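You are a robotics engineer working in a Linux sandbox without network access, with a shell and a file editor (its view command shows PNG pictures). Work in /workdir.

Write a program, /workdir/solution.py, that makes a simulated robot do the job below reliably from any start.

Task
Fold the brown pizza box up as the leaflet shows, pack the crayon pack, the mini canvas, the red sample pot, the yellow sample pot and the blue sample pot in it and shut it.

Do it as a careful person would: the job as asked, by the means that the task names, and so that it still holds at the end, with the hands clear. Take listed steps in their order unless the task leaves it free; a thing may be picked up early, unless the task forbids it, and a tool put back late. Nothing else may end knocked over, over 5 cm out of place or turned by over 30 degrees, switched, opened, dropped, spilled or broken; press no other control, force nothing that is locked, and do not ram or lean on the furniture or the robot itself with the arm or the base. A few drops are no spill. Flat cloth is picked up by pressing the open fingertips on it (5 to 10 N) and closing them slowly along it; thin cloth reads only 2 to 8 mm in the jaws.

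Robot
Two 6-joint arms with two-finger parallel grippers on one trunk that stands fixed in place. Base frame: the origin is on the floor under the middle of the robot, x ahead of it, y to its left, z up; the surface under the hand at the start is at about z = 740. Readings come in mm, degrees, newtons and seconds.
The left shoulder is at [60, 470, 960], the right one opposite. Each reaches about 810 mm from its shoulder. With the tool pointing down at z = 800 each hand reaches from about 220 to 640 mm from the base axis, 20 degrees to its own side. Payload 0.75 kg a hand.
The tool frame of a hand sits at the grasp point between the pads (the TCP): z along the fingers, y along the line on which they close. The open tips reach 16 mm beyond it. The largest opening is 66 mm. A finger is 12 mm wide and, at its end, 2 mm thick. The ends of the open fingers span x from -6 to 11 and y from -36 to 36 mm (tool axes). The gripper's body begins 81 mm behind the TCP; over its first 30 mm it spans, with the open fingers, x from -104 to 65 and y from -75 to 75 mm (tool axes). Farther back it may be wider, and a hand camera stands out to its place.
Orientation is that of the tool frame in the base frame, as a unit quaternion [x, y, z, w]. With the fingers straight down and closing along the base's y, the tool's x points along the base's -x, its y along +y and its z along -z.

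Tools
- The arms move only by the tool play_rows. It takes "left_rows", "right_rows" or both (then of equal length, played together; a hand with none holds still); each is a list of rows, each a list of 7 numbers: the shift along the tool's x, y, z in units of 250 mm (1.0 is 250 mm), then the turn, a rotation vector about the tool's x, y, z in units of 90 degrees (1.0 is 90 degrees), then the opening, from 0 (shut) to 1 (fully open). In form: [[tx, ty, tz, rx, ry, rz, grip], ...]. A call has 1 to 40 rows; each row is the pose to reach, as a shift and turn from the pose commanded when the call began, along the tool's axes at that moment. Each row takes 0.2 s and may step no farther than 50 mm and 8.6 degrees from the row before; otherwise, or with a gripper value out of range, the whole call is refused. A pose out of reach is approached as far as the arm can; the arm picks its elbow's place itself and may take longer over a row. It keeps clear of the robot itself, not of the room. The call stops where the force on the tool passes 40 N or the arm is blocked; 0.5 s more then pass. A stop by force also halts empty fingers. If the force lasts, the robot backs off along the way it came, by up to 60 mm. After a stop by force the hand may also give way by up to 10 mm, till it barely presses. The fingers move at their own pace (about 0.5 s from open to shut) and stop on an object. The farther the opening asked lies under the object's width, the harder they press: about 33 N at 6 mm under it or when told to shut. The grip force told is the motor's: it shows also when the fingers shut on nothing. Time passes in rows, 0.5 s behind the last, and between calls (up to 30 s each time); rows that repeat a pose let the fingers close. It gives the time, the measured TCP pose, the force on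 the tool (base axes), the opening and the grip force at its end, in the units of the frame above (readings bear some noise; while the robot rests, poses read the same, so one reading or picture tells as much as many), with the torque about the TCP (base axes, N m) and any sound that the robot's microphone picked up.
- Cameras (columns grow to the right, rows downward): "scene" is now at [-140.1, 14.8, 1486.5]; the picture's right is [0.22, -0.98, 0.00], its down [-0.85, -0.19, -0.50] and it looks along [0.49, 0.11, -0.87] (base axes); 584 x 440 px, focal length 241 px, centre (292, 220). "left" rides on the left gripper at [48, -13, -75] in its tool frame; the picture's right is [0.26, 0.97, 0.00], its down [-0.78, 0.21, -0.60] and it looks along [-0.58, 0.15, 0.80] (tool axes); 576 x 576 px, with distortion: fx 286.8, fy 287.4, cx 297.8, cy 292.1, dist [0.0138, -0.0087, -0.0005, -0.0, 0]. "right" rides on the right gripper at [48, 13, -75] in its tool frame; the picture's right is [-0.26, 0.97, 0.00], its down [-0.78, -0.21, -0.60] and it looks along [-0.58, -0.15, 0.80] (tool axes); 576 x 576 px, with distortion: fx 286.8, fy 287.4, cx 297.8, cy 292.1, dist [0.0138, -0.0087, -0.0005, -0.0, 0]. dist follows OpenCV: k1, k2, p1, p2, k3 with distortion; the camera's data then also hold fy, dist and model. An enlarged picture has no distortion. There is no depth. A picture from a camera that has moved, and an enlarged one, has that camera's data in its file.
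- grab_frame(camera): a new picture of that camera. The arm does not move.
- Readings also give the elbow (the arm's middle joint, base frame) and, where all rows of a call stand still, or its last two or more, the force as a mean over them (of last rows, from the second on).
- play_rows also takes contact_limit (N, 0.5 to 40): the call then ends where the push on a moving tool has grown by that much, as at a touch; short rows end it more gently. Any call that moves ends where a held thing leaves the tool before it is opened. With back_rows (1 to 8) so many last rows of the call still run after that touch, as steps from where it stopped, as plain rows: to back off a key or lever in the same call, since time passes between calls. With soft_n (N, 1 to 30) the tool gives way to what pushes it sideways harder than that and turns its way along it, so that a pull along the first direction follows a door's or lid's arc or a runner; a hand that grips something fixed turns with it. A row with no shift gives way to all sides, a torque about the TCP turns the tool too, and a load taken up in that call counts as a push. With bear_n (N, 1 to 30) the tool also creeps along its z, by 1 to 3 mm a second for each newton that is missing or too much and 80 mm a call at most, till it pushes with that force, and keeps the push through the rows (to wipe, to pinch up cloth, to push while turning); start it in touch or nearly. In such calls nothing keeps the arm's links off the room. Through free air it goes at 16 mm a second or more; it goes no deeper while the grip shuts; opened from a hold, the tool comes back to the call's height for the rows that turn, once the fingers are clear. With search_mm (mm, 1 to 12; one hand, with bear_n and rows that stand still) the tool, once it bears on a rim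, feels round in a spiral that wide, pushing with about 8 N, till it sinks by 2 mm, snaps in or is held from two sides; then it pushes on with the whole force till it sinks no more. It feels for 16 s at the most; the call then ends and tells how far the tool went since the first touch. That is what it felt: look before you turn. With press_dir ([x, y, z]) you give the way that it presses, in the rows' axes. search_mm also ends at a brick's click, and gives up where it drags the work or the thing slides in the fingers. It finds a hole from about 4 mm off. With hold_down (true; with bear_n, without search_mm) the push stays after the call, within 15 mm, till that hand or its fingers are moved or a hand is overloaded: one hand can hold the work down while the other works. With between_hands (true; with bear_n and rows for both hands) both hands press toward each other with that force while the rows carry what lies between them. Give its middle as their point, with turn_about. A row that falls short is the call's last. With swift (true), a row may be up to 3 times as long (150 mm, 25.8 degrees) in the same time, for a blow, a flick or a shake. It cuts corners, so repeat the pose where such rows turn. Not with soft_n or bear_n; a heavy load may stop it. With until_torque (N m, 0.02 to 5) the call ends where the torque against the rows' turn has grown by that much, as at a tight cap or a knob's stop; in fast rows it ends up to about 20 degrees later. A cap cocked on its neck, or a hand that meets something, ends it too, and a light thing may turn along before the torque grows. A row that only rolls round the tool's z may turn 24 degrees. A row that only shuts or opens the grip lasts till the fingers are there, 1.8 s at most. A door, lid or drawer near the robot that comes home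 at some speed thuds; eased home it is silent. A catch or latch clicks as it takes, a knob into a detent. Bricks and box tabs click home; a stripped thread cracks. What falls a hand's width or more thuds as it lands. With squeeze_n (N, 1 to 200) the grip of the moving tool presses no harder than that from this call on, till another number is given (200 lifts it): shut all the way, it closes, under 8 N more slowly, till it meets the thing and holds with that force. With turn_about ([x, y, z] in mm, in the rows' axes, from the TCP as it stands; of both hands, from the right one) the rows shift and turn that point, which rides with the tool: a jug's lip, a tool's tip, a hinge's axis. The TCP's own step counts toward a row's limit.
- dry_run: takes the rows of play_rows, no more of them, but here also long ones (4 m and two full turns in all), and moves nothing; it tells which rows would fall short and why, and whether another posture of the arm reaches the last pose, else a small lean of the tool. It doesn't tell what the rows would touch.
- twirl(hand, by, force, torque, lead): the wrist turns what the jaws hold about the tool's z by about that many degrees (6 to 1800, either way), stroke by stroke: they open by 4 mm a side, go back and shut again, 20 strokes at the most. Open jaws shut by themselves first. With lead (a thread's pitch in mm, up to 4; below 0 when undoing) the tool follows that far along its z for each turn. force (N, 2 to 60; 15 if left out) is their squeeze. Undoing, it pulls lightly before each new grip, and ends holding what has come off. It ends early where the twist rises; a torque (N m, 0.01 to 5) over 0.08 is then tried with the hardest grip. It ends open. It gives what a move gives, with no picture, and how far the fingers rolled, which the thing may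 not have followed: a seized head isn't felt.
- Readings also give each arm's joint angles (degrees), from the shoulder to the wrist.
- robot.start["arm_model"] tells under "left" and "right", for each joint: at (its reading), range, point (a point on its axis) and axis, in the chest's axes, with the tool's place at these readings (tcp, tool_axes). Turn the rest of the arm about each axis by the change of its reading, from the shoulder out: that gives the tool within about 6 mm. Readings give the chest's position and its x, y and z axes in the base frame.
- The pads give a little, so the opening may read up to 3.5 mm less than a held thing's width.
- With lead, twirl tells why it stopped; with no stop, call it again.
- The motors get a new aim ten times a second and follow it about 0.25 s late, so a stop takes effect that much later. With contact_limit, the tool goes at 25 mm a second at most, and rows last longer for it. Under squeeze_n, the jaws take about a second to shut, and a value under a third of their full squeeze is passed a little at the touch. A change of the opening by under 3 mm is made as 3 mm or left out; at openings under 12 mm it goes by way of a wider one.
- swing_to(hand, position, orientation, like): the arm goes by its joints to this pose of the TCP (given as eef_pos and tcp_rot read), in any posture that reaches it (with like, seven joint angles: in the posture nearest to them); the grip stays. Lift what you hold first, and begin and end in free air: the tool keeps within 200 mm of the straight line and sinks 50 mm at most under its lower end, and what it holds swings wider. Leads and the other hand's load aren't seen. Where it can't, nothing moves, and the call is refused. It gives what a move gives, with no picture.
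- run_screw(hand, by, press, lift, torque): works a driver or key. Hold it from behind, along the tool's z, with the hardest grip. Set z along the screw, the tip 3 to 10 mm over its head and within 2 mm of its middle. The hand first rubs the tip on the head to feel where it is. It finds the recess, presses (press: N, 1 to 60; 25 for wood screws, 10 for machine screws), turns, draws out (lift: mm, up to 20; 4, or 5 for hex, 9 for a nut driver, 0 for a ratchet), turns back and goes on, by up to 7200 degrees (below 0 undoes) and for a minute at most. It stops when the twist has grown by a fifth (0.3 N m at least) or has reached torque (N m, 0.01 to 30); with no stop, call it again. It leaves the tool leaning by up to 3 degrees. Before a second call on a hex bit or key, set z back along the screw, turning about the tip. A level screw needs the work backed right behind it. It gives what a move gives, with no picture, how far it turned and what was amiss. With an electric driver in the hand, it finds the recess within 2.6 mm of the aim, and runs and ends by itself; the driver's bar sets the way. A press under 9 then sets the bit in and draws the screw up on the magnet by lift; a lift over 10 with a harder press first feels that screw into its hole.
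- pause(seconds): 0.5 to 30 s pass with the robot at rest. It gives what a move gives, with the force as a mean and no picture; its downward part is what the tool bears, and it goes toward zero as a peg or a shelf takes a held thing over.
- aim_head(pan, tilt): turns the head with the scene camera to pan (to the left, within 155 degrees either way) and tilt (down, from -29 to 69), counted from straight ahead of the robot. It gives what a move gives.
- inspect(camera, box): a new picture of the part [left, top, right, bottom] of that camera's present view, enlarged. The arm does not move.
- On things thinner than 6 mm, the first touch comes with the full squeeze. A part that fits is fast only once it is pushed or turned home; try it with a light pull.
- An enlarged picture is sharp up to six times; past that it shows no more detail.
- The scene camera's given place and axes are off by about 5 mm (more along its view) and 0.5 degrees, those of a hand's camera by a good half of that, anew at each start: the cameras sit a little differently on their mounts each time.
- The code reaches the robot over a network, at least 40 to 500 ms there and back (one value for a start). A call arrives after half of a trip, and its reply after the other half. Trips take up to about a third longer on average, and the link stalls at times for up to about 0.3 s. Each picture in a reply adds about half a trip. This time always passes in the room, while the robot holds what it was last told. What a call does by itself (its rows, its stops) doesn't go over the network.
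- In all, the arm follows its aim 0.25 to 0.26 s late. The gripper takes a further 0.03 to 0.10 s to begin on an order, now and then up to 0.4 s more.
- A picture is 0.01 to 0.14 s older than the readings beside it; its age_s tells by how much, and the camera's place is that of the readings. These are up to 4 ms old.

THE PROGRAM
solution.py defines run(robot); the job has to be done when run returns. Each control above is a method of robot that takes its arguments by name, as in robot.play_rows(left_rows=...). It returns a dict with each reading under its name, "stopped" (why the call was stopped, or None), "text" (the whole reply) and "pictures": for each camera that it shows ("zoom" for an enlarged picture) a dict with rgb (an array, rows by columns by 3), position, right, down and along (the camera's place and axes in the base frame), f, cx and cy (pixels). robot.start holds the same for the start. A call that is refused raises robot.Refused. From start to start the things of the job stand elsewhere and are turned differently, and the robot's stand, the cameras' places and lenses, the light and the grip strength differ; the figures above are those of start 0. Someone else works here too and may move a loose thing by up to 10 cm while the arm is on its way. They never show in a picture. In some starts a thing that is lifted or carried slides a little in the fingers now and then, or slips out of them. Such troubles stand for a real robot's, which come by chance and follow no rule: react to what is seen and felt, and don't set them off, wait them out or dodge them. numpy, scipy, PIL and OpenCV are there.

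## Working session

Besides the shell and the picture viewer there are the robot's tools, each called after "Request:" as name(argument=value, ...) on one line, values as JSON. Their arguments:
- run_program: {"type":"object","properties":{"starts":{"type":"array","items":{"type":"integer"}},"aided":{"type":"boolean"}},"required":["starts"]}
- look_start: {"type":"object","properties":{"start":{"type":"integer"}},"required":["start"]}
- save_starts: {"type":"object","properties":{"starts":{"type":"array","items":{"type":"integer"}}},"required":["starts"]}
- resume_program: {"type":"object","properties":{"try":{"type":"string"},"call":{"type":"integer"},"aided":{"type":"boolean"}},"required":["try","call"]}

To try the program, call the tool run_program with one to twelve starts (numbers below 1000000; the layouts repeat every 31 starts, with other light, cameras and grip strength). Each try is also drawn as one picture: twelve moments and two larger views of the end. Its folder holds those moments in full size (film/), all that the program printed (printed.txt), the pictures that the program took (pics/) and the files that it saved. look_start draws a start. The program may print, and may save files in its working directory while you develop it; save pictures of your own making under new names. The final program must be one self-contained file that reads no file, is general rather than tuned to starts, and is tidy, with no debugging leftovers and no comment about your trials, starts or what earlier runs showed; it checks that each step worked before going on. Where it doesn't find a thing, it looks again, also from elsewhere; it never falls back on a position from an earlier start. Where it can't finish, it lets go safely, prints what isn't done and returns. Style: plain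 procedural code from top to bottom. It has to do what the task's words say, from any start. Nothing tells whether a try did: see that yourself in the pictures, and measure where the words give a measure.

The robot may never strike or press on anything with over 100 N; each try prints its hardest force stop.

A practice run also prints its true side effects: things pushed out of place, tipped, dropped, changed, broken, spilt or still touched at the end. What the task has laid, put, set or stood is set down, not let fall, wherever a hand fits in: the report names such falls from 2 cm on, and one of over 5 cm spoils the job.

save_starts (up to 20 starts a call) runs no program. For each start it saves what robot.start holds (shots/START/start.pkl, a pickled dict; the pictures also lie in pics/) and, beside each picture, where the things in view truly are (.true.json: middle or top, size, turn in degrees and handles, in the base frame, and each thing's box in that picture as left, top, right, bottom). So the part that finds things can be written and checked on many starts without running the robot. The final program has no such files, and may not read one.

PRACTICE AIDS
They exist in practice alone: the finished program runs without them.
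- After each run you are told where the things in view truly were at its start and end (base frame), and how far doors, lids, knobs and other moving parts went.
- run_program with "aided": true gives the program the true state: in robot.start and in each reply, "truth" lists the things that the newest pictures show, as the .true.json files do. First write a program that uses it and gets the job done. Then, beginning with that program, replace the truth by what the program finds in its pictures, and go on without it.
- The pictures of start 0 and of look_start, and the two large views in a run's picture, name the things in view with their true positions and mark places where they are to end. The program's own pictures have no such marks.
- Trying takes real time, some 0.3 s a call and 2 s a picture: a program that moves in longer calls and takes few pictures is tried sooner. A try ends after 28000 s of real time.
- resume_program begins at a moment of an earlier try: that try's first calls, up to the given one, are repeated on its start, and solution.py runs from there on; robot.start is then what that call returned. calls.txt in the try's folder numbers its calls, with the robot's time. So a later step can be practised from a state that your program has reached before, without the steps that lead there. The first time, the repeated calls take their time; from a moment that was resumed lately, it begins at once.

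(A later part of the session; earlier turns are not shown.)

```bash
cd /workdir; wc -c src/*; cat src/a_base.py src/b_move.py
```

```text
 4642 src/a_base.py
 5892 src/b_move.py
19153 src/c_see.py
 6216 src/d_things.py
 4069 src/dbg.py
 6363 src/e_clear.py
 7187 src/f_look.py
17089 src/g_fold.py
12097 src/h_carry.py
12430 src/i_plan.py
 2924 src/j_main.py
98062 total
"""Fold the pizza box up as its leaflet shows, pack the five things in it and shut it.

Lengths are in mm, angles in degrees, forces in N. In the box's frame u runs across the box, away from the
robot, v runs from the front wall to the lid, and z counts from the table.
"""
import collections
import functools
import itertools
import re

import cv2
import numpy as np
from numpy.linalg import norm
from scipy.spatial import ConvexHull, cKDTree
from scipy.spatial.transform import Rotation

HANDS = ('left', 'right')
SIDE = {'left': -1, 'right': 1}
TABLE = 740.0
U, V, UP = np.eye(3)
DOWN = np.diag([-1., 1., -1.])
S = {}


class Hitch(Exception):
    """A try at a step went wrong; the step may be tried again."""


class GiveUp(Exception):
    """The job cannot be finished."""


# ---------------------------------------------------------------- geometry

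def vec(*a):
    return np.array(a, float)


def sin(a):
    return np.sin(np.radians(a))


def cos(a):
    return np.cos(np.radians(a))


def unit(v):
    v = np.asarray(v, float)
    return v / norm(v)


def turn(rotvec):
    """Rotation matrix of a rotation vector given in degrees."""
    return cv2.Rodrigues(np.radians(np.asarray(rotvec, float)))[0]


def turn_of(R):
    return np.degrees(Rotation.from_matrix(R).as_rotvec())


def rx(a):
    c, s = cos(a), sin(a)
    return np.array([[1, 0, 0], [0, c, -s], [0, s, c]])


def ry(a):
    c, s = cos(a), sin(a)
    return np.array([[c, 0, s], [0, 1, 0], [-s, 0, c]])


def rz(a):
    c, s = cos(a), sin(a)
    return np.array([[c, -s, 0], [s, c, 0], [0, 0, 1]])


def heading(v):
    return np.degrees(np.arctan2(v[1], v[0]))


def wrap(a):
    return (a + 180) % 360 - 180


def frame(z, y):
    """Tool axes with the fingers along z, closing as nearly as possible along y."""
    z = unit(z)
    x = unit(np.cross(y, z))
    return np.c_[x, np.cross(z, x), z]


# ---------------------------------------------------------------- arm model

LIMITS = np.array([[-175, 175], [-104, 70], [2, 178], [-175, 175], [-105, 126], [-175, 175]], float)
FLANGE = np.array([[0, 0, 1], [0, 1, 0], [-1, 0, 0.]])
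STIFFNESS = vec(2.6, 3.5, 5.5, 1.3, 2.4, 1.0)
UPPER_ARM, FOREARM, HAND = vec(60, 0, 300), 300., 200.


def shoulder(hand):
    return vec(60, -470 * SIDE[hand], 960)


def chain(hand, q):
    """A point and the axis of each joint, and the TCP's place and axes."""
    s, sh = SIDE[hand], shoulder(hand)
    R1 = rz(s * q[0])
    R2 = R1 @ ry(q[1])
    R3 = R2 @ ry(q[2] - 90)
    R4 = R3 @ rx(s * q[3])
    R5 = R4 @ ry(q[4])
    R6 = R5 @ rx(s * q[5])
    elbow = sh + R2 @ UPPER_ARM
    wrist = elbow + R3[:, 0] * FOREARM
    axes = np.array([s * UP, R1[:, 1], R1[:, 1], s * R3[:, 0], R4[:, 1], s * R5[:, 0]])
    return np.array([sh, sh, elbow, wrist, wrist, wrist]), axes, wrist + HAND * R6[:, 0], R6 @ FLANGE


def forward(hand, q):
    return chain(hand, q)[2:]


def inverse(hand, p, R, flip=False):
    """Joint angles (elbow up) for a TCP pose, or None beyond the arm's length."""
    s = SIDE[hand]
    d = p - HAND * R[:, 2] - shoulder(hand)
    r, a = np.hypot(d[0], d[1]), norm(UPPER_ARM)
    far = np.hypot(r, d[2])
    c = (a * a + far * far - FOREARM ** 2) / (2 * a * far)
    if abs(c) > 1:
        return None
    rise = np.arctan2(d[2], r) + np.arccos(c)
    q1 = np.degrees(np.arctan2(UPPER_ARM[2], UPPER_ARM[0]) - rise)
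    pitch = -np.degrees(np.arctan2(d[2] - a * np.sin(rise), r - a * np.cos(rise)))
    M = (rz(heading(d)) @ ry(pitch)).T @ R @ FLANGE.T
    f = -1 if flip else 1
    return vec(s * heading(d), q1, pitch - q1 + 90,
               s * np.degrees(np.arctan2(f * M[1, 0], -f * M[2, 0])),
               f * np.degrees(np.arccos(np.clip(M[0, 0], -1, 1))),
               s * np.degrees(np.arctan2(f * M[0, 1], f * M[0, 2])))


def joint_room(q):
    return -99. if q is None else min((q - LIMITS[:, 0]).min(), (LIMITS[:, 1] - q).min())


def reach_left(hand, p, R, push=0.):
    """How much farther the wrist could be from the shoulder at this pose, while the hand presses down with a push."""
    wrist = p - HAND * R[:, 2] - shoulder(hand)
    return (norm(UPPER_ARM) + FOREARM) * cos(max(11.4, 10.5 + 0.16 * push - wrist[2] / 10)) - norm(wrist)


def friction_band(hand, q):
    """Middle and half width of the lead that the command needs over each joint to move it."""
    points, axes, p, R = chain(hand, q)
    lever = -np.cross(p - 120 * R[:, 2] - points, UP)
    lever = (lever * axes).sum(1) / 300
    middle = vec(0, -0.13 - 0.90 * lever[1], -0.2 * lever[2], -2.4 * lever[3], -0.07 - 1.2 * lever[4], 0)
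    return middle, vec(0.18, 0.62 + 0.34 * abs(lever[1]), 0.42, 0.2, 0.27, 0.2)


# ---------------------------------------------------------------- motion

def call(name, **args):
    reply = getattr(S['robot'], name)(**args)
    if 'left_eef_pos' in reply:
        S['now'] = reply
    S['heard'] += str(reply.get('heard') or '')
    hook(name, reply)
    return reply


def read_pose(hand):
    now = S['now']
    return np.array(now[hand + '_eef_pos'], float), Rotation.from_quat(now[hand + '_tcp_rot']).as_matrix()


def read_joints(hand):
    told = np.delete(np.array(S['now'][hand + '_joint angles'], float), 2)
    finer = inverse(hand, *read_pose(hand), told[4] < 0)
    return finer if finer is not None and abs(finer - told).max() < 0.5 else told


def joints(hand):
    """The joint angles as they are believed truly to be."""
    return read_joints(hand) + S['offset'][hand]


def pose(hand):
    return forward(hand, joints(hand))


def aim(hand):
    return forward(hand, S['aim'][hand])


def opening(hand):
    return S['now'][hand + '_grip_width']


def begin(robot):
    S.update(robot=robot, now=robot.start, heard='', things={}, leaflet=None, load=None, pinned={}, firm={}, stowed=set(),
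             offset={h: np.zeros(6) for h in HANDS}, mount={c: np.zeros(6) for c in HANDS + ('scene',)})
    S.update(aim={h: joints(h) for h in HANDS}, lean={h: np.zeros(6) for h in HANDS},
             push={h: np.zeros(3) for h in HANDS}, command={h: read_pose(h) for h in HANDS},
             grip={h: min(66., opening(h)) for h in HANDS})


def command_for(hand, q, lean, push):
    """The pose to command so that the joints stand at q while the fingertips exert the push."""
    middle, half = friction_band(hand, q)
    points, axes, p, R = chain(hand, q)
    torque = (np.cross(p + 16 * R[:, 2] - points, push) * axes).sum(1) / 1000
    return forward(hand, q - S['offset'][hand] + middle + half * lean + torque / STIFFNESS)


def trace(hand, way, step=15.):
    """Joint angles, openings and pushes along straight lines through (place, axes, opening, push) points."""
    q, grip, push = S['aim'][hand], S['grip'][hand], S['push'][hand]
    p0, R0 = forward(hand, q)
    track = []
    for point in way:
        p, R, g, f = [old if new is None else new
                      for old, new in zip((p0, R0, grip, np.zeros(3)), tuple(point) + (None,) * 3)]
        swing = turn_of(R0.T @ R)
        n = max(1, int(np.ceil(max(norm(p - p0) / step, norm(swing) / min(5.5, step / 2.5), norm(f - push) / 6) - 1e-6)))
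        for t in np.arange(1, n + 1) / n:
            new = inverse(hand, p0 + t * (p - p0), R0 @ turn(t * swing), q[4] < 0)
            if joint_room(new) < 0 or abs(new - q).max() > 40:
                raise Hitch('the %s arm cannot follow its way' % hand)
            q = new
            track.append((q, grip + t * (g - grip), push + t * (f - push)))
        p0, R0, grip, push = p, R, g, f
    return track


def commands(hand, track, length, rest):
    """Poses to command along a joint track: each joint is led by its friction, and the fingers, being quicker, follow a row later."""
    q, lean, (p, R) = S['aim'][hand], S['lean'][hand], S['command'][hand]
    track = track + [track[-1]] * (length - len(track) + (2 if rest else 0))
    grips = [S['grip'][hand]] + [grip for _, grip, _ in track]
    result = []
    for i, ((new, _, push), grip) in enumerate(zip(track, grips)):
        lean = np.clip(lean + (new - q) / 0.12, -1, 1) * (i < length + 1)
        q = new
        place, axes = command_for(hand, q, lean, push)
        swing = turn_of(R.T @ axes)
        share = 1 / max(1, norm(place - p) / 49, norm(swing) / 8.4)
        p, R = p + share * (place - p), R @ turn(share * swing)
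        result.append((p, R, grip, q, lean, push))
    return result


def rows_to(hand, poses):
    p0, R0 = S['command'][hand]
    return [np.r_[R0.T @ (p - p0) / 250, turn_of(R0.T @ R) / 90, np.clip(g / 66, 0, 1)].tolist() for p, R, g, *_ in poses]


def settle(hand):
    """Command the hand's aim as an absolute pose."""
    q = S['aim'][hand]
    place, axes = command_for(hand, q, S['lean'][hand], S['push'][hand])
    try:
        call('swing_to', hand=hand, position=place.tolist(), orientation=Rotation.from_matrix(axes).as_quat().tolist(),
             like=np.insert(q - S['offset'][hand], 2, 0).tolist())
        S['command'][hand] = place, axes
    except S['robot'].Refused as refusal:
        log('  REFUSED', str(refusal)[:200])
        stay(hand)
        S['command'][hand] = read_pose(hand)


def stay(hand):
    S['aim'][hand], S['lean'][hand], S['push'][hand] = joints(hand), np.zeros(6), np.zeros(3)


def play(tracks, rest=True, **options):
    """Play joint tracks, one for each hand named."""
    length = max(len(t) for t in tracks.values())
    todo = {h: commands(h, t, length, rest) for h, t in tracks.items()}
    while any(todo.values()):
        count = min(40, *map(len, todo.values()))
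        try:
            reply = call('play_rows', **{h + '_rows': rows_to(h, todo[h][:count]) for h in todo}, **options)
        except S['robot'].Refused as refusal:
            for h in todo:
                settle(h)
            raise Hitch(str(refusal))
        why = reply['stopped'] or ('out of reach' if 'out of reach' in reply['text'] else '')
        row = re.search(r'row (\d+)', why)
        done = min(count, max(1, int(row.group(1)))) if row else count
        for h in todo:
            p, R, S['grip'][h], S['aim'][h], S['lean'][h], S['push'][h] = todo[h][done - 1]
            S['command'][h] = p, R
            todo[h] = todo[h][done:]
        if why:
            harmless = 'held thing' in why and S['load'] is None
            for h in HANDS:
                if h in todo and not harmless:
                    stay(h)
                settle(h)
            if not harmless:
                raise Hitch(why)


def move(hand, *way, step=15., **options):
    play({hand: trace(hand, way, step)}, **options)
```

```bash
cd /workdir; cat src/g_fold.py
```

```text
# ---------------------------------------------------------------- fingertips on the card

PINS = {  # hand, place on the card, heading and angle of the fingers' lean, force
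    'near half of the base': ('right', (-45, -25), 70, 30, 26),
    'far half of the base': ('right', (38, -25), 80, 32, 26),
    'base from the front': ('right', (0, -75), 64, 30, 26),
    'base from the back': ('left', (0, 52), -90, 25, 19),
    'front of the base': ('left', (35, -57), -82, 30, 22),
    'near half of the lid': ('right', (-10, 165), 70, 30, 24),
    'far half of the lid': ('right', (20, 165), 64, 36, 24)}


def tip(point, R, side=0, gap=0., push=(0, 0, 0)):
    """The way point that puts a fingertip (side -1 or 1; 0 for midway) at a point, all given in the box's frame."""
    Q = rz(S['box']['yaw'])
    return at_box(point) - Q @ R @ vec(3, side * gap / 2, 16), Q @ R, gap, Q @ vec(*push)


def tip_now(hand, side):
    p, R = pose(hand)
    return in_box(p + R @ vec(3, side * opening(hand) / 2, 16))


def leaning(toward, angle):
    """The turn that makes upright fingers point that much toward a level direction."""
    return turn(np.cross(UP, toward) * -angle)


def raised(point, height):
    return (point[0] + height * UP,) + tuple(point[1:3])


def angle_of(name):
    return S['box'].get(name, 0.)


def check_unmoved():
    if observe() > 12:
        raise Hitch('the box has been moved')


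def pin_way(name):
    """The way down to a pin, with the lean turned aside where the wrist would otherwise come straight."""
    hand, at, toward, tilt, force = PINS[name]
    for aside in (0, 14, 28, 42):
        way = rz(toward + aside * SIDE[hand]) @ U
        R = leaning(way, tilt) @ frame(-UP, way * SIDE[hand])
        points = [tip((*at, z), R, push=-f * UP) for z, f in ((70, 0), (12, 0), (-1, 0), (-1, force))]
        if all(q is None or q[4] > 10 for q in (inverse(hand, *point[:2]) for point in points)):
            break
    return points


def pin(name):
    """Hold the card down on the table with one hand's shut fingers."""
    hand = PINS[name][0]
    if S['pinned'].get(hand) != name:
        park(HANDS[hand == 'left'])
        lift_off(hand)
        travel(hand, *pin_way(name)[0])
        check_unmoved()
        move(hand, *pin_way(name)[1:], step=8, squeeze_n=200)
        S['pinned'][hand] = name
        st(hand, 'pin')
    check_unmoved()


def steer(hand, point, most=10.):
    """Go to a point against a load, learning the push that it takes."""
    p, R, gap, push = point
    for _ in range(3):
        move(hand, (p, R, gap, push), step=6)
        at, axes = pose(hand)
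        miss = p + 16 * R[:, 2] - at - 16 * axes[:, 2]
        if norm(miss) < 2:
            return
        push = push + 0.6 * miss
        push *= min(1, most / norm(push))


def lead_along(hand, way):
    """Aim where the hand is, with the joints' friction taken up for a motion this way."""
    S['aim'][hand] = joints(hand)
    p, R = aim(hand)
    ahead = inverse(hand, p + way, R)
    if ahead is not None:
        S['lean'][hand] = np.clip((ahead - S['aim'][hand]) / 0.02, -1, 1)


# ---------------------------------------------------------------- sides, wings and flap

# A flat panel is first lifted by a point of its edge that is in line with the pin, so that the card does not twist
# away. The finger presses into the edge with one corner, the one that lies lowest as the hand leans along the edge.
# The panel is then bent over at a point of its crease where the hands are clear of each other.
Fold = collections.namedtuple('Fold', 'hand pin edge into inner_finger corner skew firm crease inward length overbend least')
FOLDS = {
    'far side': Fold('left', 'near half of the base', (142.3, 10), -U, 1, V, 24, 12, (91, 65), -U, 51.3, 152, 78),
    'near side': Fold('left', 'far half of the base', (-142.3, 10), U, -1, V, 14, 12.5, (-91, 70), U, 51.3, 152, 78),
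    'front': Fold('right', 'front of the base', (-90.5, -135), U, -1, -V, 9, 11, (0, -94.6), V, 52, None, 35),
    'far wing': Fold('left', 'near half of the lid', (131.5, 210), -U, 1, V, 22, 11.5, (87.5, 275), -U, 44, 162, 86),
    'near wing': Fold('left', 'far half of the lid', (-131.5, 215), U, -1, V, 9, 13, (-87.5, 280), U, 44, 162, 86),
    'flap': Fold('left', 'far half of the lid', (20, 373), -V, -1, -U, 5, 11.5, (0, 328.8), -V, 44.2, 105, 45)}


def fold_axes(f, lean):
    return leaning(f.into, lean) @ leaning(-f.corner, f.skew) @ frame(-UP, f.inner_finger * f.into)


def edge_way(f):
    """Down to the table just outside a panel's edge."""
    R = turn(np.cross(f.corner, f.into) * 10) @ fold_axes(f, 8)
    return [tip(vec(*f.edge, z) - 4.5 * f.into, R, -f.inner_finger, 66, -down * UP) for z, down in ((70, 0), (12, 0), (4, 0), (-1, 4))]


def lift_by_edge(name):
    """Feel along the table for a flat panel's edge, press on that and swing it up, so that it stays ajar.
    A next try will press less firmly if the box has given way, and more firmly if it has not."""
    f, Q = FOLDS[name], rz(S['box']['yaw'])
    firm, outer, edge = S['firm'].get(name, f.firm), -f.inner_finger, vec(*f.edge, 0)
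    travel(f.hand, *edge_way(f)[0])
    move(f.hand, *edge_way(f)[1:], step=10)
    felt, force = [tip_now(f.hand, outer)], firm
    while len(felt) < 6 and (felt[-1] - edge) @ f.into < 5:
        lead_along(f.hand, Q @ f.into)
        move(f.hand, pose(f.hand) + (66, Q @ (force * f.into - 5 * UP)), step=3)
        felt.append(tip_now(f.hand, outer))
        if (felt[-1] - felt[-2]) @ f.into < 0.6:
            if (edge - felt[-1]) @ f.into < 3:
                break
            force += 2
    log('feel', firm, *[vec((p - edge) @ f.into, p[2]).round(1) for p in felt])
    lead_along(f.hand, Q @ f.into)
    R, arm = Q.T @ pose(f.hand)[1], f.inward * ((edge + 6 * f.corner - vec(*f.crease, 0)) @ f.inward)
    way = [tip(felt[-1], R, outer, 66, firm * f.into - 6 * UP)] * 2
    for angle in (5, 14, 25, 37, 49, 60)[:6 if f.overbend else 5]:
        swing = turn(np.cross(UP, f.inward) * angle)
        way.append(tip(felt[-1] - arm + swing @ arm, R, outer, 66, swing @ (firm * f.into + 1.5 * UP)))
    move(f.hand, *way, step=12)
    p, R = pose(f.hand)
    move(f.hand, (p + Q @ (8 * UP - 12 * f.into), R), (p + Q @ (40 * UP - 25 * f.into), R))
    if name == 'front':
        park(f.hand)
    gave_way = observe(name, hand=f.hand) > 6
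    S['firm'][name] = max(8, firm - 2.5) if gave_way else firm + 2 if firm < 16 else 10


def bend_way(f, start):
    """From outside a panel that stands ajar by this angle, in under its edge and over with it."""
    def at(x, z, lean=0, push=(0, 0)):
        return tip(vec(*f.crease, z) + x * f.inward, fold_axes(f, lean), -f.inner_finger, 66, push[0] * f.inward + push[1] * UP)
    start, r = min(start, 50), f.length - (14 if f.overbend < 155 else 10)
    under = min(f.length * sin(start) + 1, 14)
    marks = [(-f.length - 6, 70, 6), (-f.length - 6, 14, 6), (-f.length - 6, f.length * sin(start) - under, 6, (0, -3 * (under < 14)))]
    for a in (start, start, *np.arange(start + 8, 51, 8)):
        push = 5 * cos(a), -5 * sin(a) - 2 * (a == start and under < 14)
        marks.append((-f.length * cos(a), f.length * sin(a) - under, 6, push))
    marks += [(-r * cos(a), r * sin(a) + 1, 0, (0, -3 * (a > 120))) for a in (70, 90, *np.linspace(min(115, f.overbend), f.overbend, 3))]
    marks += [(min(0.6, -cos(f.overbend)) * r, 0.85 * r), (-25, r + 2), (-30, 110)]
    return [at(*mark) for mark in marks]


def fold(name):
    """Raise a panel and bend it over so far that it springs back to where it should stand."""
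    f = FOLDS[name]
    pin(f.pin)
    if angle_of(name) < 8:
        lift_by_edge(name)
        if angle_of(name) < 4:
            return False
    if angle_of(name) > 0.7 * f.least:
        f = f._replace(overbend=min(f.overbend + 6, 166))
    way = bend_way(f, angle_of(name))
    travel(f.hand, *way[0])
    move(f.hand, way[1])
    move(f.hand, *way[2:-3], step=7)
    steer(f.hand, way[-4])
    call('pause', seconds=2)
    move(f.hand, *way[-3:], step=10)
    observe(name, hand=f.hand)
    return angle_of(name) >= f.least


# ---------------------------------------------------------------- ears

EARS = {'%s %s ear' % (END[end], wall): (end, side) for wall, side in (('back', 1), ('front', -1)) for end in (FAR, NEAR)}
EAR_PIN = {1: 'base from the front', -1: 'base from the back'}


def ear_way(name, start=-27, depth=22):
    """One fingertip sweeps the ear round till it stands across the box; the other then bends it on into the box."""
    end, wall = EARS[name]
    side = -end * wall
    R = leaning(-wall * V, 22) @ frame(-UP, wall * U)
    marks = [(-1, start, -45, 66, 75), (-1, start, -45, 66, 13), (-1, 0, -47, 66, 13), (-1, 18, -43, 60, 13), (-1, 32, -29, 50, 13),
             (-1, 36, -10, 40, 13), (-1, 27, 3, 40, 13), (-1, 27, 3, 14, 13), (1, 39, -10, 14, 13), (1, 39, -10, 56, 13),
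             (1, 40, 12, 47, 13), (1, 32, 30, 36, 13),
             (1, depth, 40, depth + 1.5, 13), (1, 32, 30, 40, 13), (1, 42, 12, 50, 13), (1, 42, -12, 55, 13), (1, 42, -12, 55, 105)]
    return [tip((end * (91 - x), wall * (92.2 - y), z), R, finger * side, gap) for finger, x, y, gap, z in marks]


def fold_ear(name):
    hand = 'left' if EARS[name][1] == 1 else 'right'
    pin(EAR_PIN[EARS[name][1]])
    way = ear_way(name, -27 if angle_of(name) < 15 else -14, 22 if angle_of(name) < 50 else 17)
    travel(hand, *way[0])
    for point, step in zip(way[1:13], (12, 8, 8, 8, 8, 6, 4, 6, 3, 6, 6, 6)):
        move(hand, point, step=step)
    call('pause', seconds=3)
    move(hand, *way[13:], step=12)
    observe(name, PANELS[name][0], hand=hand)
    return angle_of(name) >= 75


# ---------------------------------------------------------------- the front wall

def front_tip(finger, x, z, gap, tilt, push=(0, 0)):
    """The inner (1) or outer (-1) fingertip x inward of the front wall's crease."""
    return tip((0, x - 94.6, z), leaning(V, tilt) @ frame(-UP, V), finger, gap, (0, *push))


def wall_way():
    marks = ((-116, 90, 40), (-114, 6, 40), (-97, 14, 40), (-85, 38, 40), (-62, 55, 40), (-35, 52, 30), (-2, 40, 15), (-40, 45, 15), (-70, 120, 15))
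    return [front_tip(-1, x, z, 66, tilt) for x, z, tilt in marks]


def roll_way(begun=False):
    """The outer finger backs the front wall while the inner one draws the tongue over and down inside it."""
    if begun:
        marks = [(-30, 125, 50, 35), (-30, 64, 50, 35), (10, 66, 50, 35)]
    else:
        marks = [(-95, 125, 40, 40), (-90, 60, 40, 40), (-60, 78, 40, 40), (-30, 94, 40, 40), (-5, 99, 40, 40), (10, 96, 40, 40, (2, -1)),
                 (18, 88, 40, 40, (2, -3)), (21, 77, 40, 40, (1, -3)), (21, 66, 38, 40, (0, -5)), (21, 58, 35, 40, (0, -5)), (21, 53, 33, 40, (0, -5))]
    marks += [(36, 54, 50, 35, (0, -3)), (44, 40, 54, 25, (0, -3)), (40, 25, 47, 15, (0, -3)), (32, 14, 37, 6, (0, -3)), (25, 7, 29, 0, (0, -3)),
              (16, 7, 18, 0, (0, -1)), (9, 8, 10, 0), (5.5, 8, 3, 0), (5.5, 7, 6, 0, (0, -15)), (15, 14, 25, 0), (15, 100, 25, 0)]
    return [front_tip(1, *mark) for mark in marks]


def ridge_way():
    return [tip((0, -91.6, z), frame(-UP, -U), push=-force * UP) for z, force in ((100, 0), (57, 0), (53.5, 5), (53.5, 18), (58, 0), (120, 0))]


def raise_front():
    """Lift the front wall ajar by its edge, get a finger under its tongue and stand it up."""
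    if angle_of('front') < 7:
        pin(FOLDS['front'].pin)
        lift_by_edge('front')
        if angle_of('front') < 6:
            return False
    pin('base from the back')
    way = wall_way()
    travel('right', *way[0])
    for point in way[1:7]:
        move('right', point, step=10)
    call('pause', seconds=2)
    move('right', *way[7:])
    observe('front', hand='right')
    return angle_of('front') > FOLDS['front'].least


def roll_front():
    """Roll the tongue over the front ears and press its tabs home."""
    pin('base from the back')
    S['heard'] = ''
    way = roll_way(angle_of('top') + angle_of('inner') > 50)
    travel('right', *way[0])
    for point in way[1:]:
        move('right', point, step=6 if point is not way[-1] else 15, squeeze_n=200)
    S['box'].update(front=90., top=88., inner=92.)
    observe('front', hand='right')
    if angle_of('front') < 80:
        S['box'].update(top=55., inner=40.)
        observe('front', 'inner', 'top', hand='right')
        return False
    S['box'].update({name: 90. for name in ('front', 'top', 'inner', 'near side', 'far side', 'near front ear', 'far front ear')})
    for _ in range(2):
        way = ridge_way()
        travel('right', *way[0])
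        move('right', *way[1:4], step=8)
        move('right', *way[4:])
        if 'click' in S['heard']:
            return True
    return False


# ---------------------------------------------------------------- back wall and lid

BACK_CREASE = vec(0, 94.6, 0)


def front_grip_way():
    R = frame(-UP, V)
    return [tip((0, -92.2, z), R, 0, gap, -force * UP) for z, gap, force in ((90, 30, 0), (30, 30, 0), (30, 0, 0), (30, 0, 10))]


def wing_grip(angle, gap, back=0.):
    """The fingers about the near wing, with the back wall and the lid swung up by an angle."""
    swing, R = turn(U * angle), leaning(-V, 28) @ frame(-UP, -U)
    return tip(BACK_CREASE + swing @ (vec(-87.5, 170, 15) - back * R[:, 2]), swing @ R, 0, gap)


def behind(x, z):
    """The left hand's shut fingers, coming from behind the box, x ahead of the back wall's crease."""
    return tip(BACK_CREASE + vec(0, -x, z), leaning(-V, 48) @ frame(-UP, -U))


def under_lid(angle):
    return behind(-205 * cos(angle) - 5 * sin(angle), 205 * sin(angle) - 5 * cos(angle))


def on_lid(angle, along):
    return behind(along * sin(angle) - 3 * cos(angle), 53 + along * cos(angle) + 3 * sin(angle))


def backstop_way():
    return [tip((0, v, z), leaning(V, 45) @ frame(-UP, U), 0, 66) for v, z in ((-140, 90), (-115, 35), (-100, 35))]


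def cage(slope, along, under, forward_push=0., down=0.):
    """One fingertip lies on the lid, which is open by the slope; the other is along it and under it, at the flap."""
    ahead, below = vec(0, -cos(slope), sin(slope)), vec(0, -sin(slope), -cos(slope))
    upper, lower = 147 * ahead - below, along * ahead + under * below
    R = frame(np.cross(upper - lower, U), upper - lower)
    return tip(BACK_CREASE + 53 * UP + lower, R, -1, min(66, norm(upper - lower)), (0, forward_push, -down))


def tuck_way():
    return [cage(*mark) for mark in ((22, 192, 27), (21, 177, 28, 2), (16, 177, 28, 2), (12, 178, 27, 2, 1), (8, 179, 20, 1, 2),
                                     (7, 200, 15, 0, 2), (3, 208, 2, 0, 2), (-1.5, 210, -6, 0, 4))]


def raise_back():
    """Stand the back wall up with the lid on it; it then sinks back halfway."""
    park('left')
    lift_off('right')
    travel('right', *front_grip_way()[0])
    check_unmoved()
    for point in front_grip_way()[1:]:
        move('right', point, squeeze_n=200)
    observe()
    if angle_of('back') < 15:
        travel('left', *wing_grip(0, 50, 80))
        move('left', wing_grip(0, 50))
        move('left', wing_grip(0, 0), squeeze_n=200)
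        move('left', *[wing_grip(a, 0) for a in range(10, 71, 10)])
        call('pause', seconds=1)
        move('left', *[wing_grip(a, 0) for a in (60, 50, 40, 30, 24)])
        move('left', wing_grip(24, 50))
        move('left', wing_grip(24, 50, 70))
        observe('back')
    if angle_of('back') > 9:
        travel('left', *behind(-300, 170))
        move('left', behind(-300, 20), behind(-205, 20), *[under_lid(a) for a in (20, 30, 50, 70, 86, 94)])
        call('pause', seconds=1)
        move('left', *[under_lid(a) for a in (70, 55, 38, 24)], behind(-300, 60), behind(-310, 170), step=12)
    park('right')
    observe('back', 'lid')
    return angle_of('back') > 17


def shut_lid():
    """The left hand brings the lid down against the right; the right takes it over and tucks the flap in."""
    park('left')
    lift_off('right')
    observe('back', 'lid')
    travel('right', *backstop_way()[0])
    move('right', *backstop_way()[1:])
    travel('left', *behind(-300, 170))
    move('left', behind(-300, 50), under_lid(18), *[under_lid(a) for a in (30, 45, 55, 70, 86)], on_lid(15, 150))
    for angle, along in ((30, 140), (40, 125), (50, 110), (60, 95), (67, 85)):
        move('left', on_lid(angle, along), step=8)
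    S['box'].update(back=90., lid=65.)
    move('right', *backstop_way()[1::-1], raised(backstop_way()[0], 60))
    observe('lid', 'flap')
    travel('right', *raised(cage(23, 214, 27), 60))
    move('right', raised(cage(23, 214, 27), 30), cage(23, 208, 27), step=8)
    move('left', behind(40, 110), behind(-20, 80), behind(-15, 38), behind(-2, 38), step=10)
    observe('lid')
    for point in tuck_way():
        move('right', point, step=5)
        st('right', 'tuck')
    move('right', raised(pose('right'), 15), step=5)
    move('right', raised(pose('right'), 80))
    move('left', behind(-30, 38), behind(-50, 120))
    S['box'].update(back=90., lid=90., flap=88.)
    observe('lid', hand='right')
    return angle_of('lid') > 86
```

```bash
cd /workdir; cat src/j_main.py src/f_look.py src/e_clear.py src/dbg.py
```

```text
# ---------------------------------------------------------------- the job

def pack_one():
    """Pack the next thing that can be packed, or else bring one to hand. What has fallen into the box is set down
    anew, if the fingers can get at it. Gives whether all were in."""
    def places(name):
        return lambda hand: places_in_box(name)
    observe()
    refresh_things()
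    for name in THINGS:
        if is_packed(name) and name not in S['stowed']:
            if not carry(name, places(name), CARD, 66):
                S['stowed'].add(name)
            return False
    names = [name for name in THINGS if not is_packed(name)]
    if names and not (any(way(name, places(name), CARD, 66) for way in (carry, bring) for name in names)
                      or any(slide(name) for name in names if not can_grip(name))
                      or any(free_fingers(name, room_left_by([('lid', box_place())])) for name in names)):
        raise Hitch('the %s cannot be packed' % names[0])
    return not names


def let_go():
    S['load'] = None
    for hand in HANDS:
        try:
            lift_off(hand)
        except Hitch:
            pass


def insist(step, what, action, *args, tries=8):
    """Do a step till its action reports that it is done."""
    for _ in range(tries):
        try:
            make_room(step)
            log('STEP', step)
            if action(*args):
                return
        except Hitch as hitch:
            log('HITCH', step, hitch)
            let_go()
            observe()
    raise GiveUp(what)


def get_ready():
    for hand in HANDS:
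        S['aim'][hand] = inverse(hand, *PARK[hand])
        settle(hand)
    for attempt in range(3):
        try:
            return calibrate()
        except Hitch as hitch:
            log('HITCH', hitch)
            for hand in HANDS:
                park(hand)
    raise GiveUp('the cameras do not agree on where the box lies')


def run(robot):
    begin(robot)
    hook('', robot.start)
    try:
        get_ready()
        for name in ('far side', 'near side'):
            insist(name, 'the %s does not stand' % name, fold, name)
        for name in EARS:
            insist(name, 'the %s is not folded in' % name, fold_ear, name)
        insist('front', 'the front wall does not stand', raise_front)
        insist('roll', 'the front wall is not locked', roll_front)
        for name in ('far wing', 'near wing', 'flap'):
            insist(name, 'the lid\'s %s does not stand' % name, fold, name)
        insist('back', 'the back wall does not come up', raise_back)
        insist('pack', 'not all things are packed', pack_one, tries=24)
        insist('lid', 'the lid does not stay shut', shut_lid)
        for hand in HANDS:
            park(hand)
        observe('lid')
        log('DONE')
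    except (GiveUp, Hitch) as trouble:
        log('GAVE UP', trouble)
        let_go()
        print('Not done:', trouble)


# ---------------------------------------------------------------- finding the blank, calibration

def find_blank():
    """Find the flat blank with the scene camera. Gives an enlarged view of it."""
    for attempt in range(3):
        S['whole'] = grab('scene')
        S['box'] = search_card(S['whole'], dict(x=400., y=100., yaw=0.), range(-180, 180, 4))
        view = enlarge(np.concatenate(card_shapes(S['box'])))
        S['box'] = search_card(view, S['box'], range(-4, 5), 25, 0.8)
        view['match'] = match_freely(view, S['box'], (10, 6, 3, 3))
        if view['match']:
            return view
        call('aim_head', pan=30 * attempt - 15, tilt=52)
    raise GiveUp('the flat box is not to be seen')


def find_room():
    """Find the leaflet and the table's edges."""
    for attempt in range(3):
        view = enlarge(block((230, 760), (-400, 800), (TABLE,)), 20 * attempt)
        S['table'], S['leaflet'] = find_table(view), find_leaflet(view)
        log('room', S['table'], S['leaflet'])
        if S['leaflet'] is not None:
            return
    raise GiveUp('the leaflet is not to be seen')


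def viewpoints(hand):
    """Poses, as unlike each other as may be, from which the hand's camera sees much of the blank."""
    random, tree, found = np.random.default_rng(0), obstacles(hand), []
    for _ in range(3000):
        p = vec(random.uniform(280, 480), S['box']['y'] + random.uniform(-350, 300), TABLE + random.uniform(130, 260))
        target = at_box((random.uniform(-60, 60), random.uniform(-80, 200), 0))
        R = frame(target - p, rz(random.uniform(0, 360)) @ U) @ ry(15)
        q = inverse(hand, p, R)
        if joint_room(q) > 10 and reach_left(hand, p, R) > 0 and q[4] > 15 and abs(q[3]) < 60 and abs(q[5]) < 125 and R[2, 2] < -0.6:
            points = arm_points(hand, q, 66)
            if points[:, 2].min() > TABLE + 95 and clearance(points, tree, 50) == 50:
                found.append(q)
        if len(found) == 80:
            break
    chosen = found[:1]
    while len(chosen) < min(12, len(found)):
        chosen.append(max(found, key=lambda q: min(norm((q - c) * [2, 2, 2, 1, 1, 0.6]) for c in chosen)))
    return sorted(chosen[:8], key=lambda q: q[5]) + chosen[8:]


def match_from_hand(view):
    """Match the blank in a picture from a hand whose pose may be far off."""
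    box = S['box']
    seen = search_card(view, box, range(-10, 11, 2), 70, 2.5)
    swing = rz(box['yaw'] - seen['yaw'])
    view['R'], view['t'] = swing @ view['R'], swing @ (view['t'] - [seen['x'], seen['y'], 0]) + [box['x'], box['y'], 0]
    view['match'] = match_freely(view, box, (20, 14, 9, 6, 3, 3))
    return view['match']


def adjust(views):
    """Fit the blank's place, the cameras' mounts and the joints' offsets to all views at once."""
    cameras = ('scene',) + HANDS

    def unpack(x):
        return dict(zip(POSE, x)), dict(zip(HANDS, x[3:15].reshape(2, 6))), dict(zip(cameras, x[15:].reshape(3, 6)))

    def residuals(x):
        box, offset, mount = unpack(x)
        points = rim_in_place(box)[0]
        for view in views:
            locate(view, offset, mount)
        return np.concatenate([misfit(view, points, view['match']) * (3 if view['camera'] == 'scene' else 1) for view in views])
    x = np.concatenate([[S['box'][k] for k in POSE]] + [S['offset'][h] for h in HANDS] + [S['mount'][c] for c in cameras])
    prior = np.r_[x[:3], np.zeros(30)]
    spread = np.r_[50, 50, 10, [2.] * 12, [0.4] * 3, [5.] * 3, ([0.25] * 3 + [3.] * 3) * 2]
    for scale in (30, 5, 2, 1.5):
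        x, _, r = solve(residuals, x, prior, spread, scale, 2)
    before = S['offset']
    S['box'], S['offset'], S['mount'] = unpack(x)
    for h in HANDS:
        S['aim'][h] = S['aim'][h] + S['offset'][h] - before[h]
    return np.median(abs(r))


def calibrate():
    """Learn where the hands and cameras truly are from pictures of the flat blank."""
    views = [find_blank()]
    find_room()
    for hand in HANDS:
        good = 0
        for q in viewpoints(hand):
            travel(hand, *forward(hand, q))
            view = grab(hand)
            if match_from_hand(view):
                views.append(view)
                good += 1
                if good in (1, 3):
                    adjust(views)
            log('view', hand, view['expected'], view['match'] and len(view['match'][0]))
            if good == 8:
                break
        park(hand)
        if good < 4:
            raise Hitch('the %s camera does not show the flat box where it was' % hand)
    error = adjust(views)
    last = enlarge(np.concatenate(card_shapes(S['box'])))
    still = (abs(misfit(last, rim_in_place(S['box'])[0], match_edges(last, S['box'], 4))) < 1).sum() / max(1, last['expected'])
    log('calibrated', error, still, S['box'], S['offset'], S['mount'])
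    if error > 1.2 or still < 0.7:
        raise Hitch('the cameras do not agree on where the box lies')
    find_room()


# ---------------------------------------------------------------- looking at the work

def observe(*loose, hand=None):
    """Measure the box's place and the angles of the loose creases anew. Gives how far the box has moved."""
    before = S['box']
    for attempt in range(3):
        views = [enlarge(np.concatenate(card_shapes(before)), 25 + 60 * attempt)] + ([grab(hand)] if hand else [])
        for stray in (0, 30, 140):
            box, share, _ = measure_box(views, before, loose, stray)
            note(before, box, loose, share, stray)
            if share > 0.55:
                S['box'] = box
                return max(np.hypot(box['x'] - before['x'], box['y'] - before['y']), 3 * abs(box['yaw'] - before['yaw']))
        if attempt:
            for h in HANDS:
                park(h)
            hand = None
    raise GiveUp('the box is not to be made out')


def lookouts():
    """Poses from which the hands' cameras look over the table, part by part."""
    for hand, ys in (('right', (-220, -20)), ('left', (180, 400))):
        for y in ys:
            for x in (330, 450):
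                ahead = unit((vec(x, y, 0) - shoulder(hand)) * [1, 1, 0])
                yield hand, vec(x, y, TABLE + 210) - 90 * ahead, frame(-UP, np.cross(UP, ahead))


def seek(names):
    """Find things with the scene camera, and what it does not show with the hands' cameras."""
    def look_in(view, middle, within):
        for name in names:
            if name not in S['things']:
                place = spot(view, name, middle, within, 0, list(S['things'].items()))
                if place is not None:
                    S['things'][name] = place
        return all(name in S['things'] for name in names)
    if not names:
        return
    for name in names:
        S['things'].pop(name, None)
    for y in S['table'][1] + vec(230, 650):
        if look_in(enlarge([vec(470, y, TABLE)], 250), (470, y), 270):
            return
    for hand, p, R in lookouts():
        park(HANDS[hand == 'left'])
        lift_off(hand)
        travel(hand, p, R, 66)
        if look_in(grab(hand), p - 90 * R[:, 0], 230):
            return
    raise GiveUp('the %s is not to be seen' % ' and the '.join(name for name in names if name not in S['things']))


# ---------------------------------------------------------------- keeping clear

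PARK = {'left': (vec(290, 560, 990), DOWN), 'right': (vec(290, -450, 990), DOWN)}


def skin(piece, step):
    """Points all over the surface of a convex piece."""
    points = []
    for a, b, c in piece[ConvexHull(piece, qhull_options='QJ').simplices]:
        n = int(2 * max(norm(b - a), norm(c - a), norm(c - b)) / step) + 1
        points += [a + (b - a) * i / n + (c - a) * j / n for i in range(n + 1) for j in range(n + 1 - i)]
    points = np.array(points)
    return np.r_[piece, points[np.unique(np.round(points / step), axis=0, return_index=True)[1]]]


def solid_of(name):
    width, length, height = THINGS[name]['size']
    if is_round(name):
        return np.array([rz(a) @ vec(width / 2, 0, z) for a in range(0, 360, 20) for z in (0, height)])
    return block((-width / 2, width / 2), (-length / 2, length / 2), (0, height))


BODY_SKIN = np.concatenate([skin(piece, 20) for piece in BODY])
FINGER_SKIN = skin(FINGER, 7)
THING_SKIN = {name: skin(solid_of(name), 5) for name in THINGS}
PANEL_SKIN = {name: np.r_[RIMS[name][0], skin(np.c_[panel[3], np.zeros(len(panel[3]))], 12)] for name, panel in PANELS.items()}


def hand_points(p, R, width):
    finger = FINGER_SKIN + [0, width / 2, 0]
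    return np.r_[finger, finger * [1, -1, 1], BODY_SKIN] @ R.T + p


def arm_points(hand, q, width):
    points, axes, p, R = chain(hand, q)
    forearm = np.linspace(points[2], points[3], 9)[:, None] + 42 * np.r_[np.eye(3), -np.eye(3)]
    return np.r_[hand_points(p, R, width), forearm.reshape(-1, 3)]


def thing_points(name, place):
    return THING_SKIN[name] @ rz(place[2]).T + [place[0], place[1], TABLE]


def obstacles(hand, but=None):
    """What stands up from the table and may be moved: card, things and the other arm, which parks while a thing is handled."""
    other = HANDS[hand == 'left']
    points = [arm_points(other, inverse(other, *PARK[other]) if but else S['aim'][other], S['grip'][other])]
    points += [thing_points(name, place) for name, place in S['things'].items() if name != but]
    if 'box' in S:
        points += [PANEL_SKIN[name] @ R.T + t for name, (R, t) in placements(S['box']).items()]
    points = np.concatenate(points)
    return cKDTree(points[points[:, 2] > TABLE + 5])


def off_leaflet(points):
    if S['leaflet'] is None:
        return np.full(len(points), 99.)
    depth, width, height = LEAFLET['size']
    x, y, z = ((points - [*S['leaflet'][:2], TABLE]) @ rz(S['leaflet'][2])).T
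    return np.max([(LEAFLET['lean'] * z - x) / np.hypot(1, LEAFLET['lean']), abs(y) - width / 2, z - height, x - depth], 0)


def off_deck(points):
    return np.maximum(points[:, 0] - DECK[0], points[:, 2] - DECK[1])


def clearance(points, tree, enough=40.):
    """The least distance from the points to the loose obstacles, the leaflet and the robot's deck."""
    return min(tree.query(points, distance_upper_bound=enough)[0].min(), off_leaflet(points).min(), off_deck(points).min(), enough)


def leg(hand, q0, q1):
    """Joint angles, a row apart, that take the TCP along a straight line if they can."""
    p0, p1 = forward(hand, q0)[0], forward(hand, q1)[0]
    count = 4
    while True:
        shares = np.arange(count + 1)[:, None] / count
        track = list(q0 + shares * (q1 - q0))
        straight = [inverse(hand, p0 + t * (p1 - p0), forward(hand, q)[1]) for t, q in zip(shares, track)]
        if all(joint_room(q) > 0 and abs(q - plain).max() < 30 for q, plain in zip(straight, track)):
            track = straight
        poses = [forward(hand, q) for q in track]
        stride = max(max(norm(b[0] - a[0]) / 40, norm(turn_of(a[1].T @ b[1])) / 7) for a, b in zip(poses, poses[1:]))
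        if stride <= 1:
            return [0.7 * track[0] + 0.3 * track[1]] + track[1:]
        count = int(count * stride) + 1


def travel(hand, p, R, grip=None, *_):
    """Go to a pose in free air by the lowest way that keeps clear of everything."""
    grip = S['grip'][hand] if grip is None else grip
    tree, start, goal = obstacles(hand), S['aim'][hand], inverse(hand, p, R)
    if joint_room(goal) < 0:
        raise Hitch('a place is out of the %s arm\'s reach' % hand)

    def room(q):
        points = arm_points(hand, q, max(grip, S['grip'][hand]))
        if S['load'] is not None:
            at, axes = forward(hand, q)
            points = np.r_[points, S['load'] @ axes.T + at]
        return min(clearance(points, tree), points[:, 2].min() - TABLE)
    need, ends, best = min(25, room(start), room(goal)) - 3, (forward(hand, start), (p, R)), (-np.inf, None)
    for rise, back in [(None, 0)] + [(rise, back) for rise in (0, 40, 90, 150, 220) for back in (0, 80)]:
        stations = [start, goal]
        if rise is not None:
            level = max(at[2] for at, _ in ends) + rise
            stations[1:1] = [inverse(hand, vec(*at[:2], level) - back * unit((at - shoulder(hand)) * [1, 1, 0]), axes) for at, axes in ends]
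        if min(map(joint_room, stations[1:])) < 0:
            continue
        track = [q for a, b in zip(stations, stations[1:]) if abs(a - b).max() > 0.01 or rise is None for q in leg(hand, a, b)]
        least = min(room(q) for a, b in zip([start] + track, track) for q in (b, (a + b) / 2)) if track else -np.inf
        if least > best[0]:
            best = least, track
        if least >= need:
            break
    log('  travel', hand, rise, back, len(best[1]), 'need', need, 'got', best[0]) if best[0] < max(need, 8) or (rise or 0) > 40 else None
    if best[0] < min(need, 6):
        raise Hitch('there is no clear way for the %s hand' % hand)
    S['pinned'].pop(hand, None)
    play({hand: [(q, grip, np.zeros(3)) for q in best[1]]})


def lift_off(hand):
    """Take the push off, loosen the fingers and rise clear."""
    S['pinned'].pop(hand, None)
    p, R = pose(hand)
    rise = min(80, TABLE + 150 - p[2])
    if rise > 0:
        grip = max(S['grip'][hand], opening(hand) + 12 * (opening(hand) > 1.5))
        back = np.clip(5 - reach_left(hand, p + rise * UP, R), 0, 30) * unit((shoulder(hand) - p) * [1, 1, 0])
        move(hand, (p + UP, R), (p + 3 * UP, R, grip), (p + 3 * UP, R), (p + rise * UP + back, R), step=16, squeeze_n=200)


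def park(hand):
    if norm(aim(hand)[0] - PARK[hand][0]) > 30:
        lift_off(hand)
        travel(hand, *PARK[hand], 66)


import pickle, builtins, time, inspect
np.set_printoptions(precision=1, suppress=True, linewidth=250)
_LOG = []
def _f(x):
    if isinstance(x, dict): return '{' + ' '.join(f'{k}={_f(v)}' for k, v in x.items()) + '}'
    if isinstance(x, (tuple, list)): return '(' + ' '.join(str(_f(v)) for v in x) + ')'
    if isinstance(x, float): return round(float(x), 2 if abs(x) < 2 else 1)
    if isinstance(x, np.ndarray): return '[' + ' '.join(f'{v:.1f}' for v in x.ravel()) + ']'
    return x
def log(*a):
    if not _LOG: _LOG.append(open('log.txt', 'a'))
    builtins.print(f"#{S.get('calls',0)} {S['now']['time_s']:.0f}s", *[_f(x) for x in a], file=_LOG[0], flush=True)
TRUE = {'front': 'front wall', 'top': 'wall top', 'inner': 'inner wall', 'back': 'back wall', 'lid': 'lid', 'flap': 'lid flap'}
for _e, _t in (('near', 'left'), ('far', 'right')):
    TRUE.update({_e + ' side': _t + ' side', _e + ' front ear': _t + ' front ear', _e + ' back ear': _t + ' back ear', _e + ' wing': _t + ' lid wing'})
def hook(name, r):
    S['calls'] = S.get('calls', 0) + 1
    if r.get('truth'):
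        S['truth'] = {t['name'].replace('brown pizza box', 'box'): t for t in r['truth']}
        S.setdefault('all', {}).update(S['truth'])
    if r.get('truth') and name:
        T = S['all']; last = S.setdefault('last', {}); now = {n: T['box ' + t]['now'] for n, t in TRUE.items() if 'box ' + t in T}
        if 'box' in T: now.update(x=T['box']['centre'][0], y=T['box']['centre'][1], yaw=T['box']['yaw'], tilt=T['box'].get('tilt', 0), z=T['box']['centre'][2])
        ch = {k: v for k, v in now.items() if abs(v - last.get(k, v)) > (2 if k in TRUE else 0.9)}
        last.update({k: v for k, v in now.items() if k in ch or k not in last})
        fr = [f for f in inspect.stack(0)[2:8] if f.function not in ('play', 'move', 'call', 'settle', 'grab', 'enlarge')]
        if ch or name == 'play_rows':
            builtins.print(f"#{S['calls']} {name[:4]} {fr[0].function if fr else ''}", _f(ch), file=open('trace.txt', 'a'))
    if r.get('stopped'): log('  STOP', r['stopped'][:110])
    for l in r.get('text', '').split('\n'):
        if any(w in l for w in ('sound', 'heard', 'out of reach', 'click', 'thud', 'kept', 'short')): log('  >>', l[:200])
    for c, pic in (r.get('pictures') or {}).items():
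        if name:
            pic = dict(pic, rgb=cv2.imencode('.jpg', np.asarray(pic['rgb'], np.uint8), [1, 96])[1])
            pickle.dump(dict(pic=pic, r={k: v for k, v in S['now'].items() if k not in ('pictures', 'truth')}, truth=S.get('truth'), all=S.get('all'),
                             S={k: v for k, v in S.items() if k not in ('robot', 'now', 'whole', 'truth', 'all')}), open(f"v{S['calls']:04d}_{c}.pkl", 'wb'))
def st(h, tag=''):
    p, R = pose(h); a, A = aim(h); r = S['now']
    log(' ', tag, h[0], 'err', p - a, 'tipz', p[2] + 16 * R[2, 2] - TABLE, 'F', np.array(r[h + '_ft_force']), 'g', r[h + '_grip_width'])
def note(before, box, loose, share, stray):
    T = S.get('all', {}); b = T.get('box'); true = lambda n: T.get('box ' + TRUE[n], {}).get('now')
    log('  see', vec(box['x'], box['y'], box['yaw']), 'share', share, 'stray' * bool(stray), b and vec(box['x'] - b['centre'][0], box['y'] - b['centre'][1], box['yaw'] - b['yaw']),
        {n: (float(box.get(n, 0)), true(n)) for n in TRUE if n in loose or true(n) is not None and abs(true(n) - box.get(n, 0)) > 5})

_play = play
def play(tracks, *a, **k):
    try: _play(tracks, *a, **k)
    finally:
        Q = rz(S.get('box', {}).get('yaw', 0))
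        builtins.print('      ', *[f"{h[0]} tip {_f(in_box(pose(h)[0] + 16 * pose(h)[1][:, 2])) if 'box' in S else ''} err {_f((pose(h)[0] + 16 * pose(h)[1][:, 2] - aim(h)[0] - 16 * aim(h)[1][:, 2]) @ Q)} F {_f(np.array(S['now'][h + '_ft_force']) @ Q)} g {opening(h)}" for h in tracks], file=open('trace.txt', 'a'))
def restore(robot, folder, number):
    import glob
    begin(robot)
    d = pickle.load(open(glob.glob(f'/workdir/runs/{folder}/v{number:04d}_*.pkl')[0], 'rb')); S.update(d['S']); S['all'] = d.get('all') or {}
    S['whole'] = grab('scene')
```

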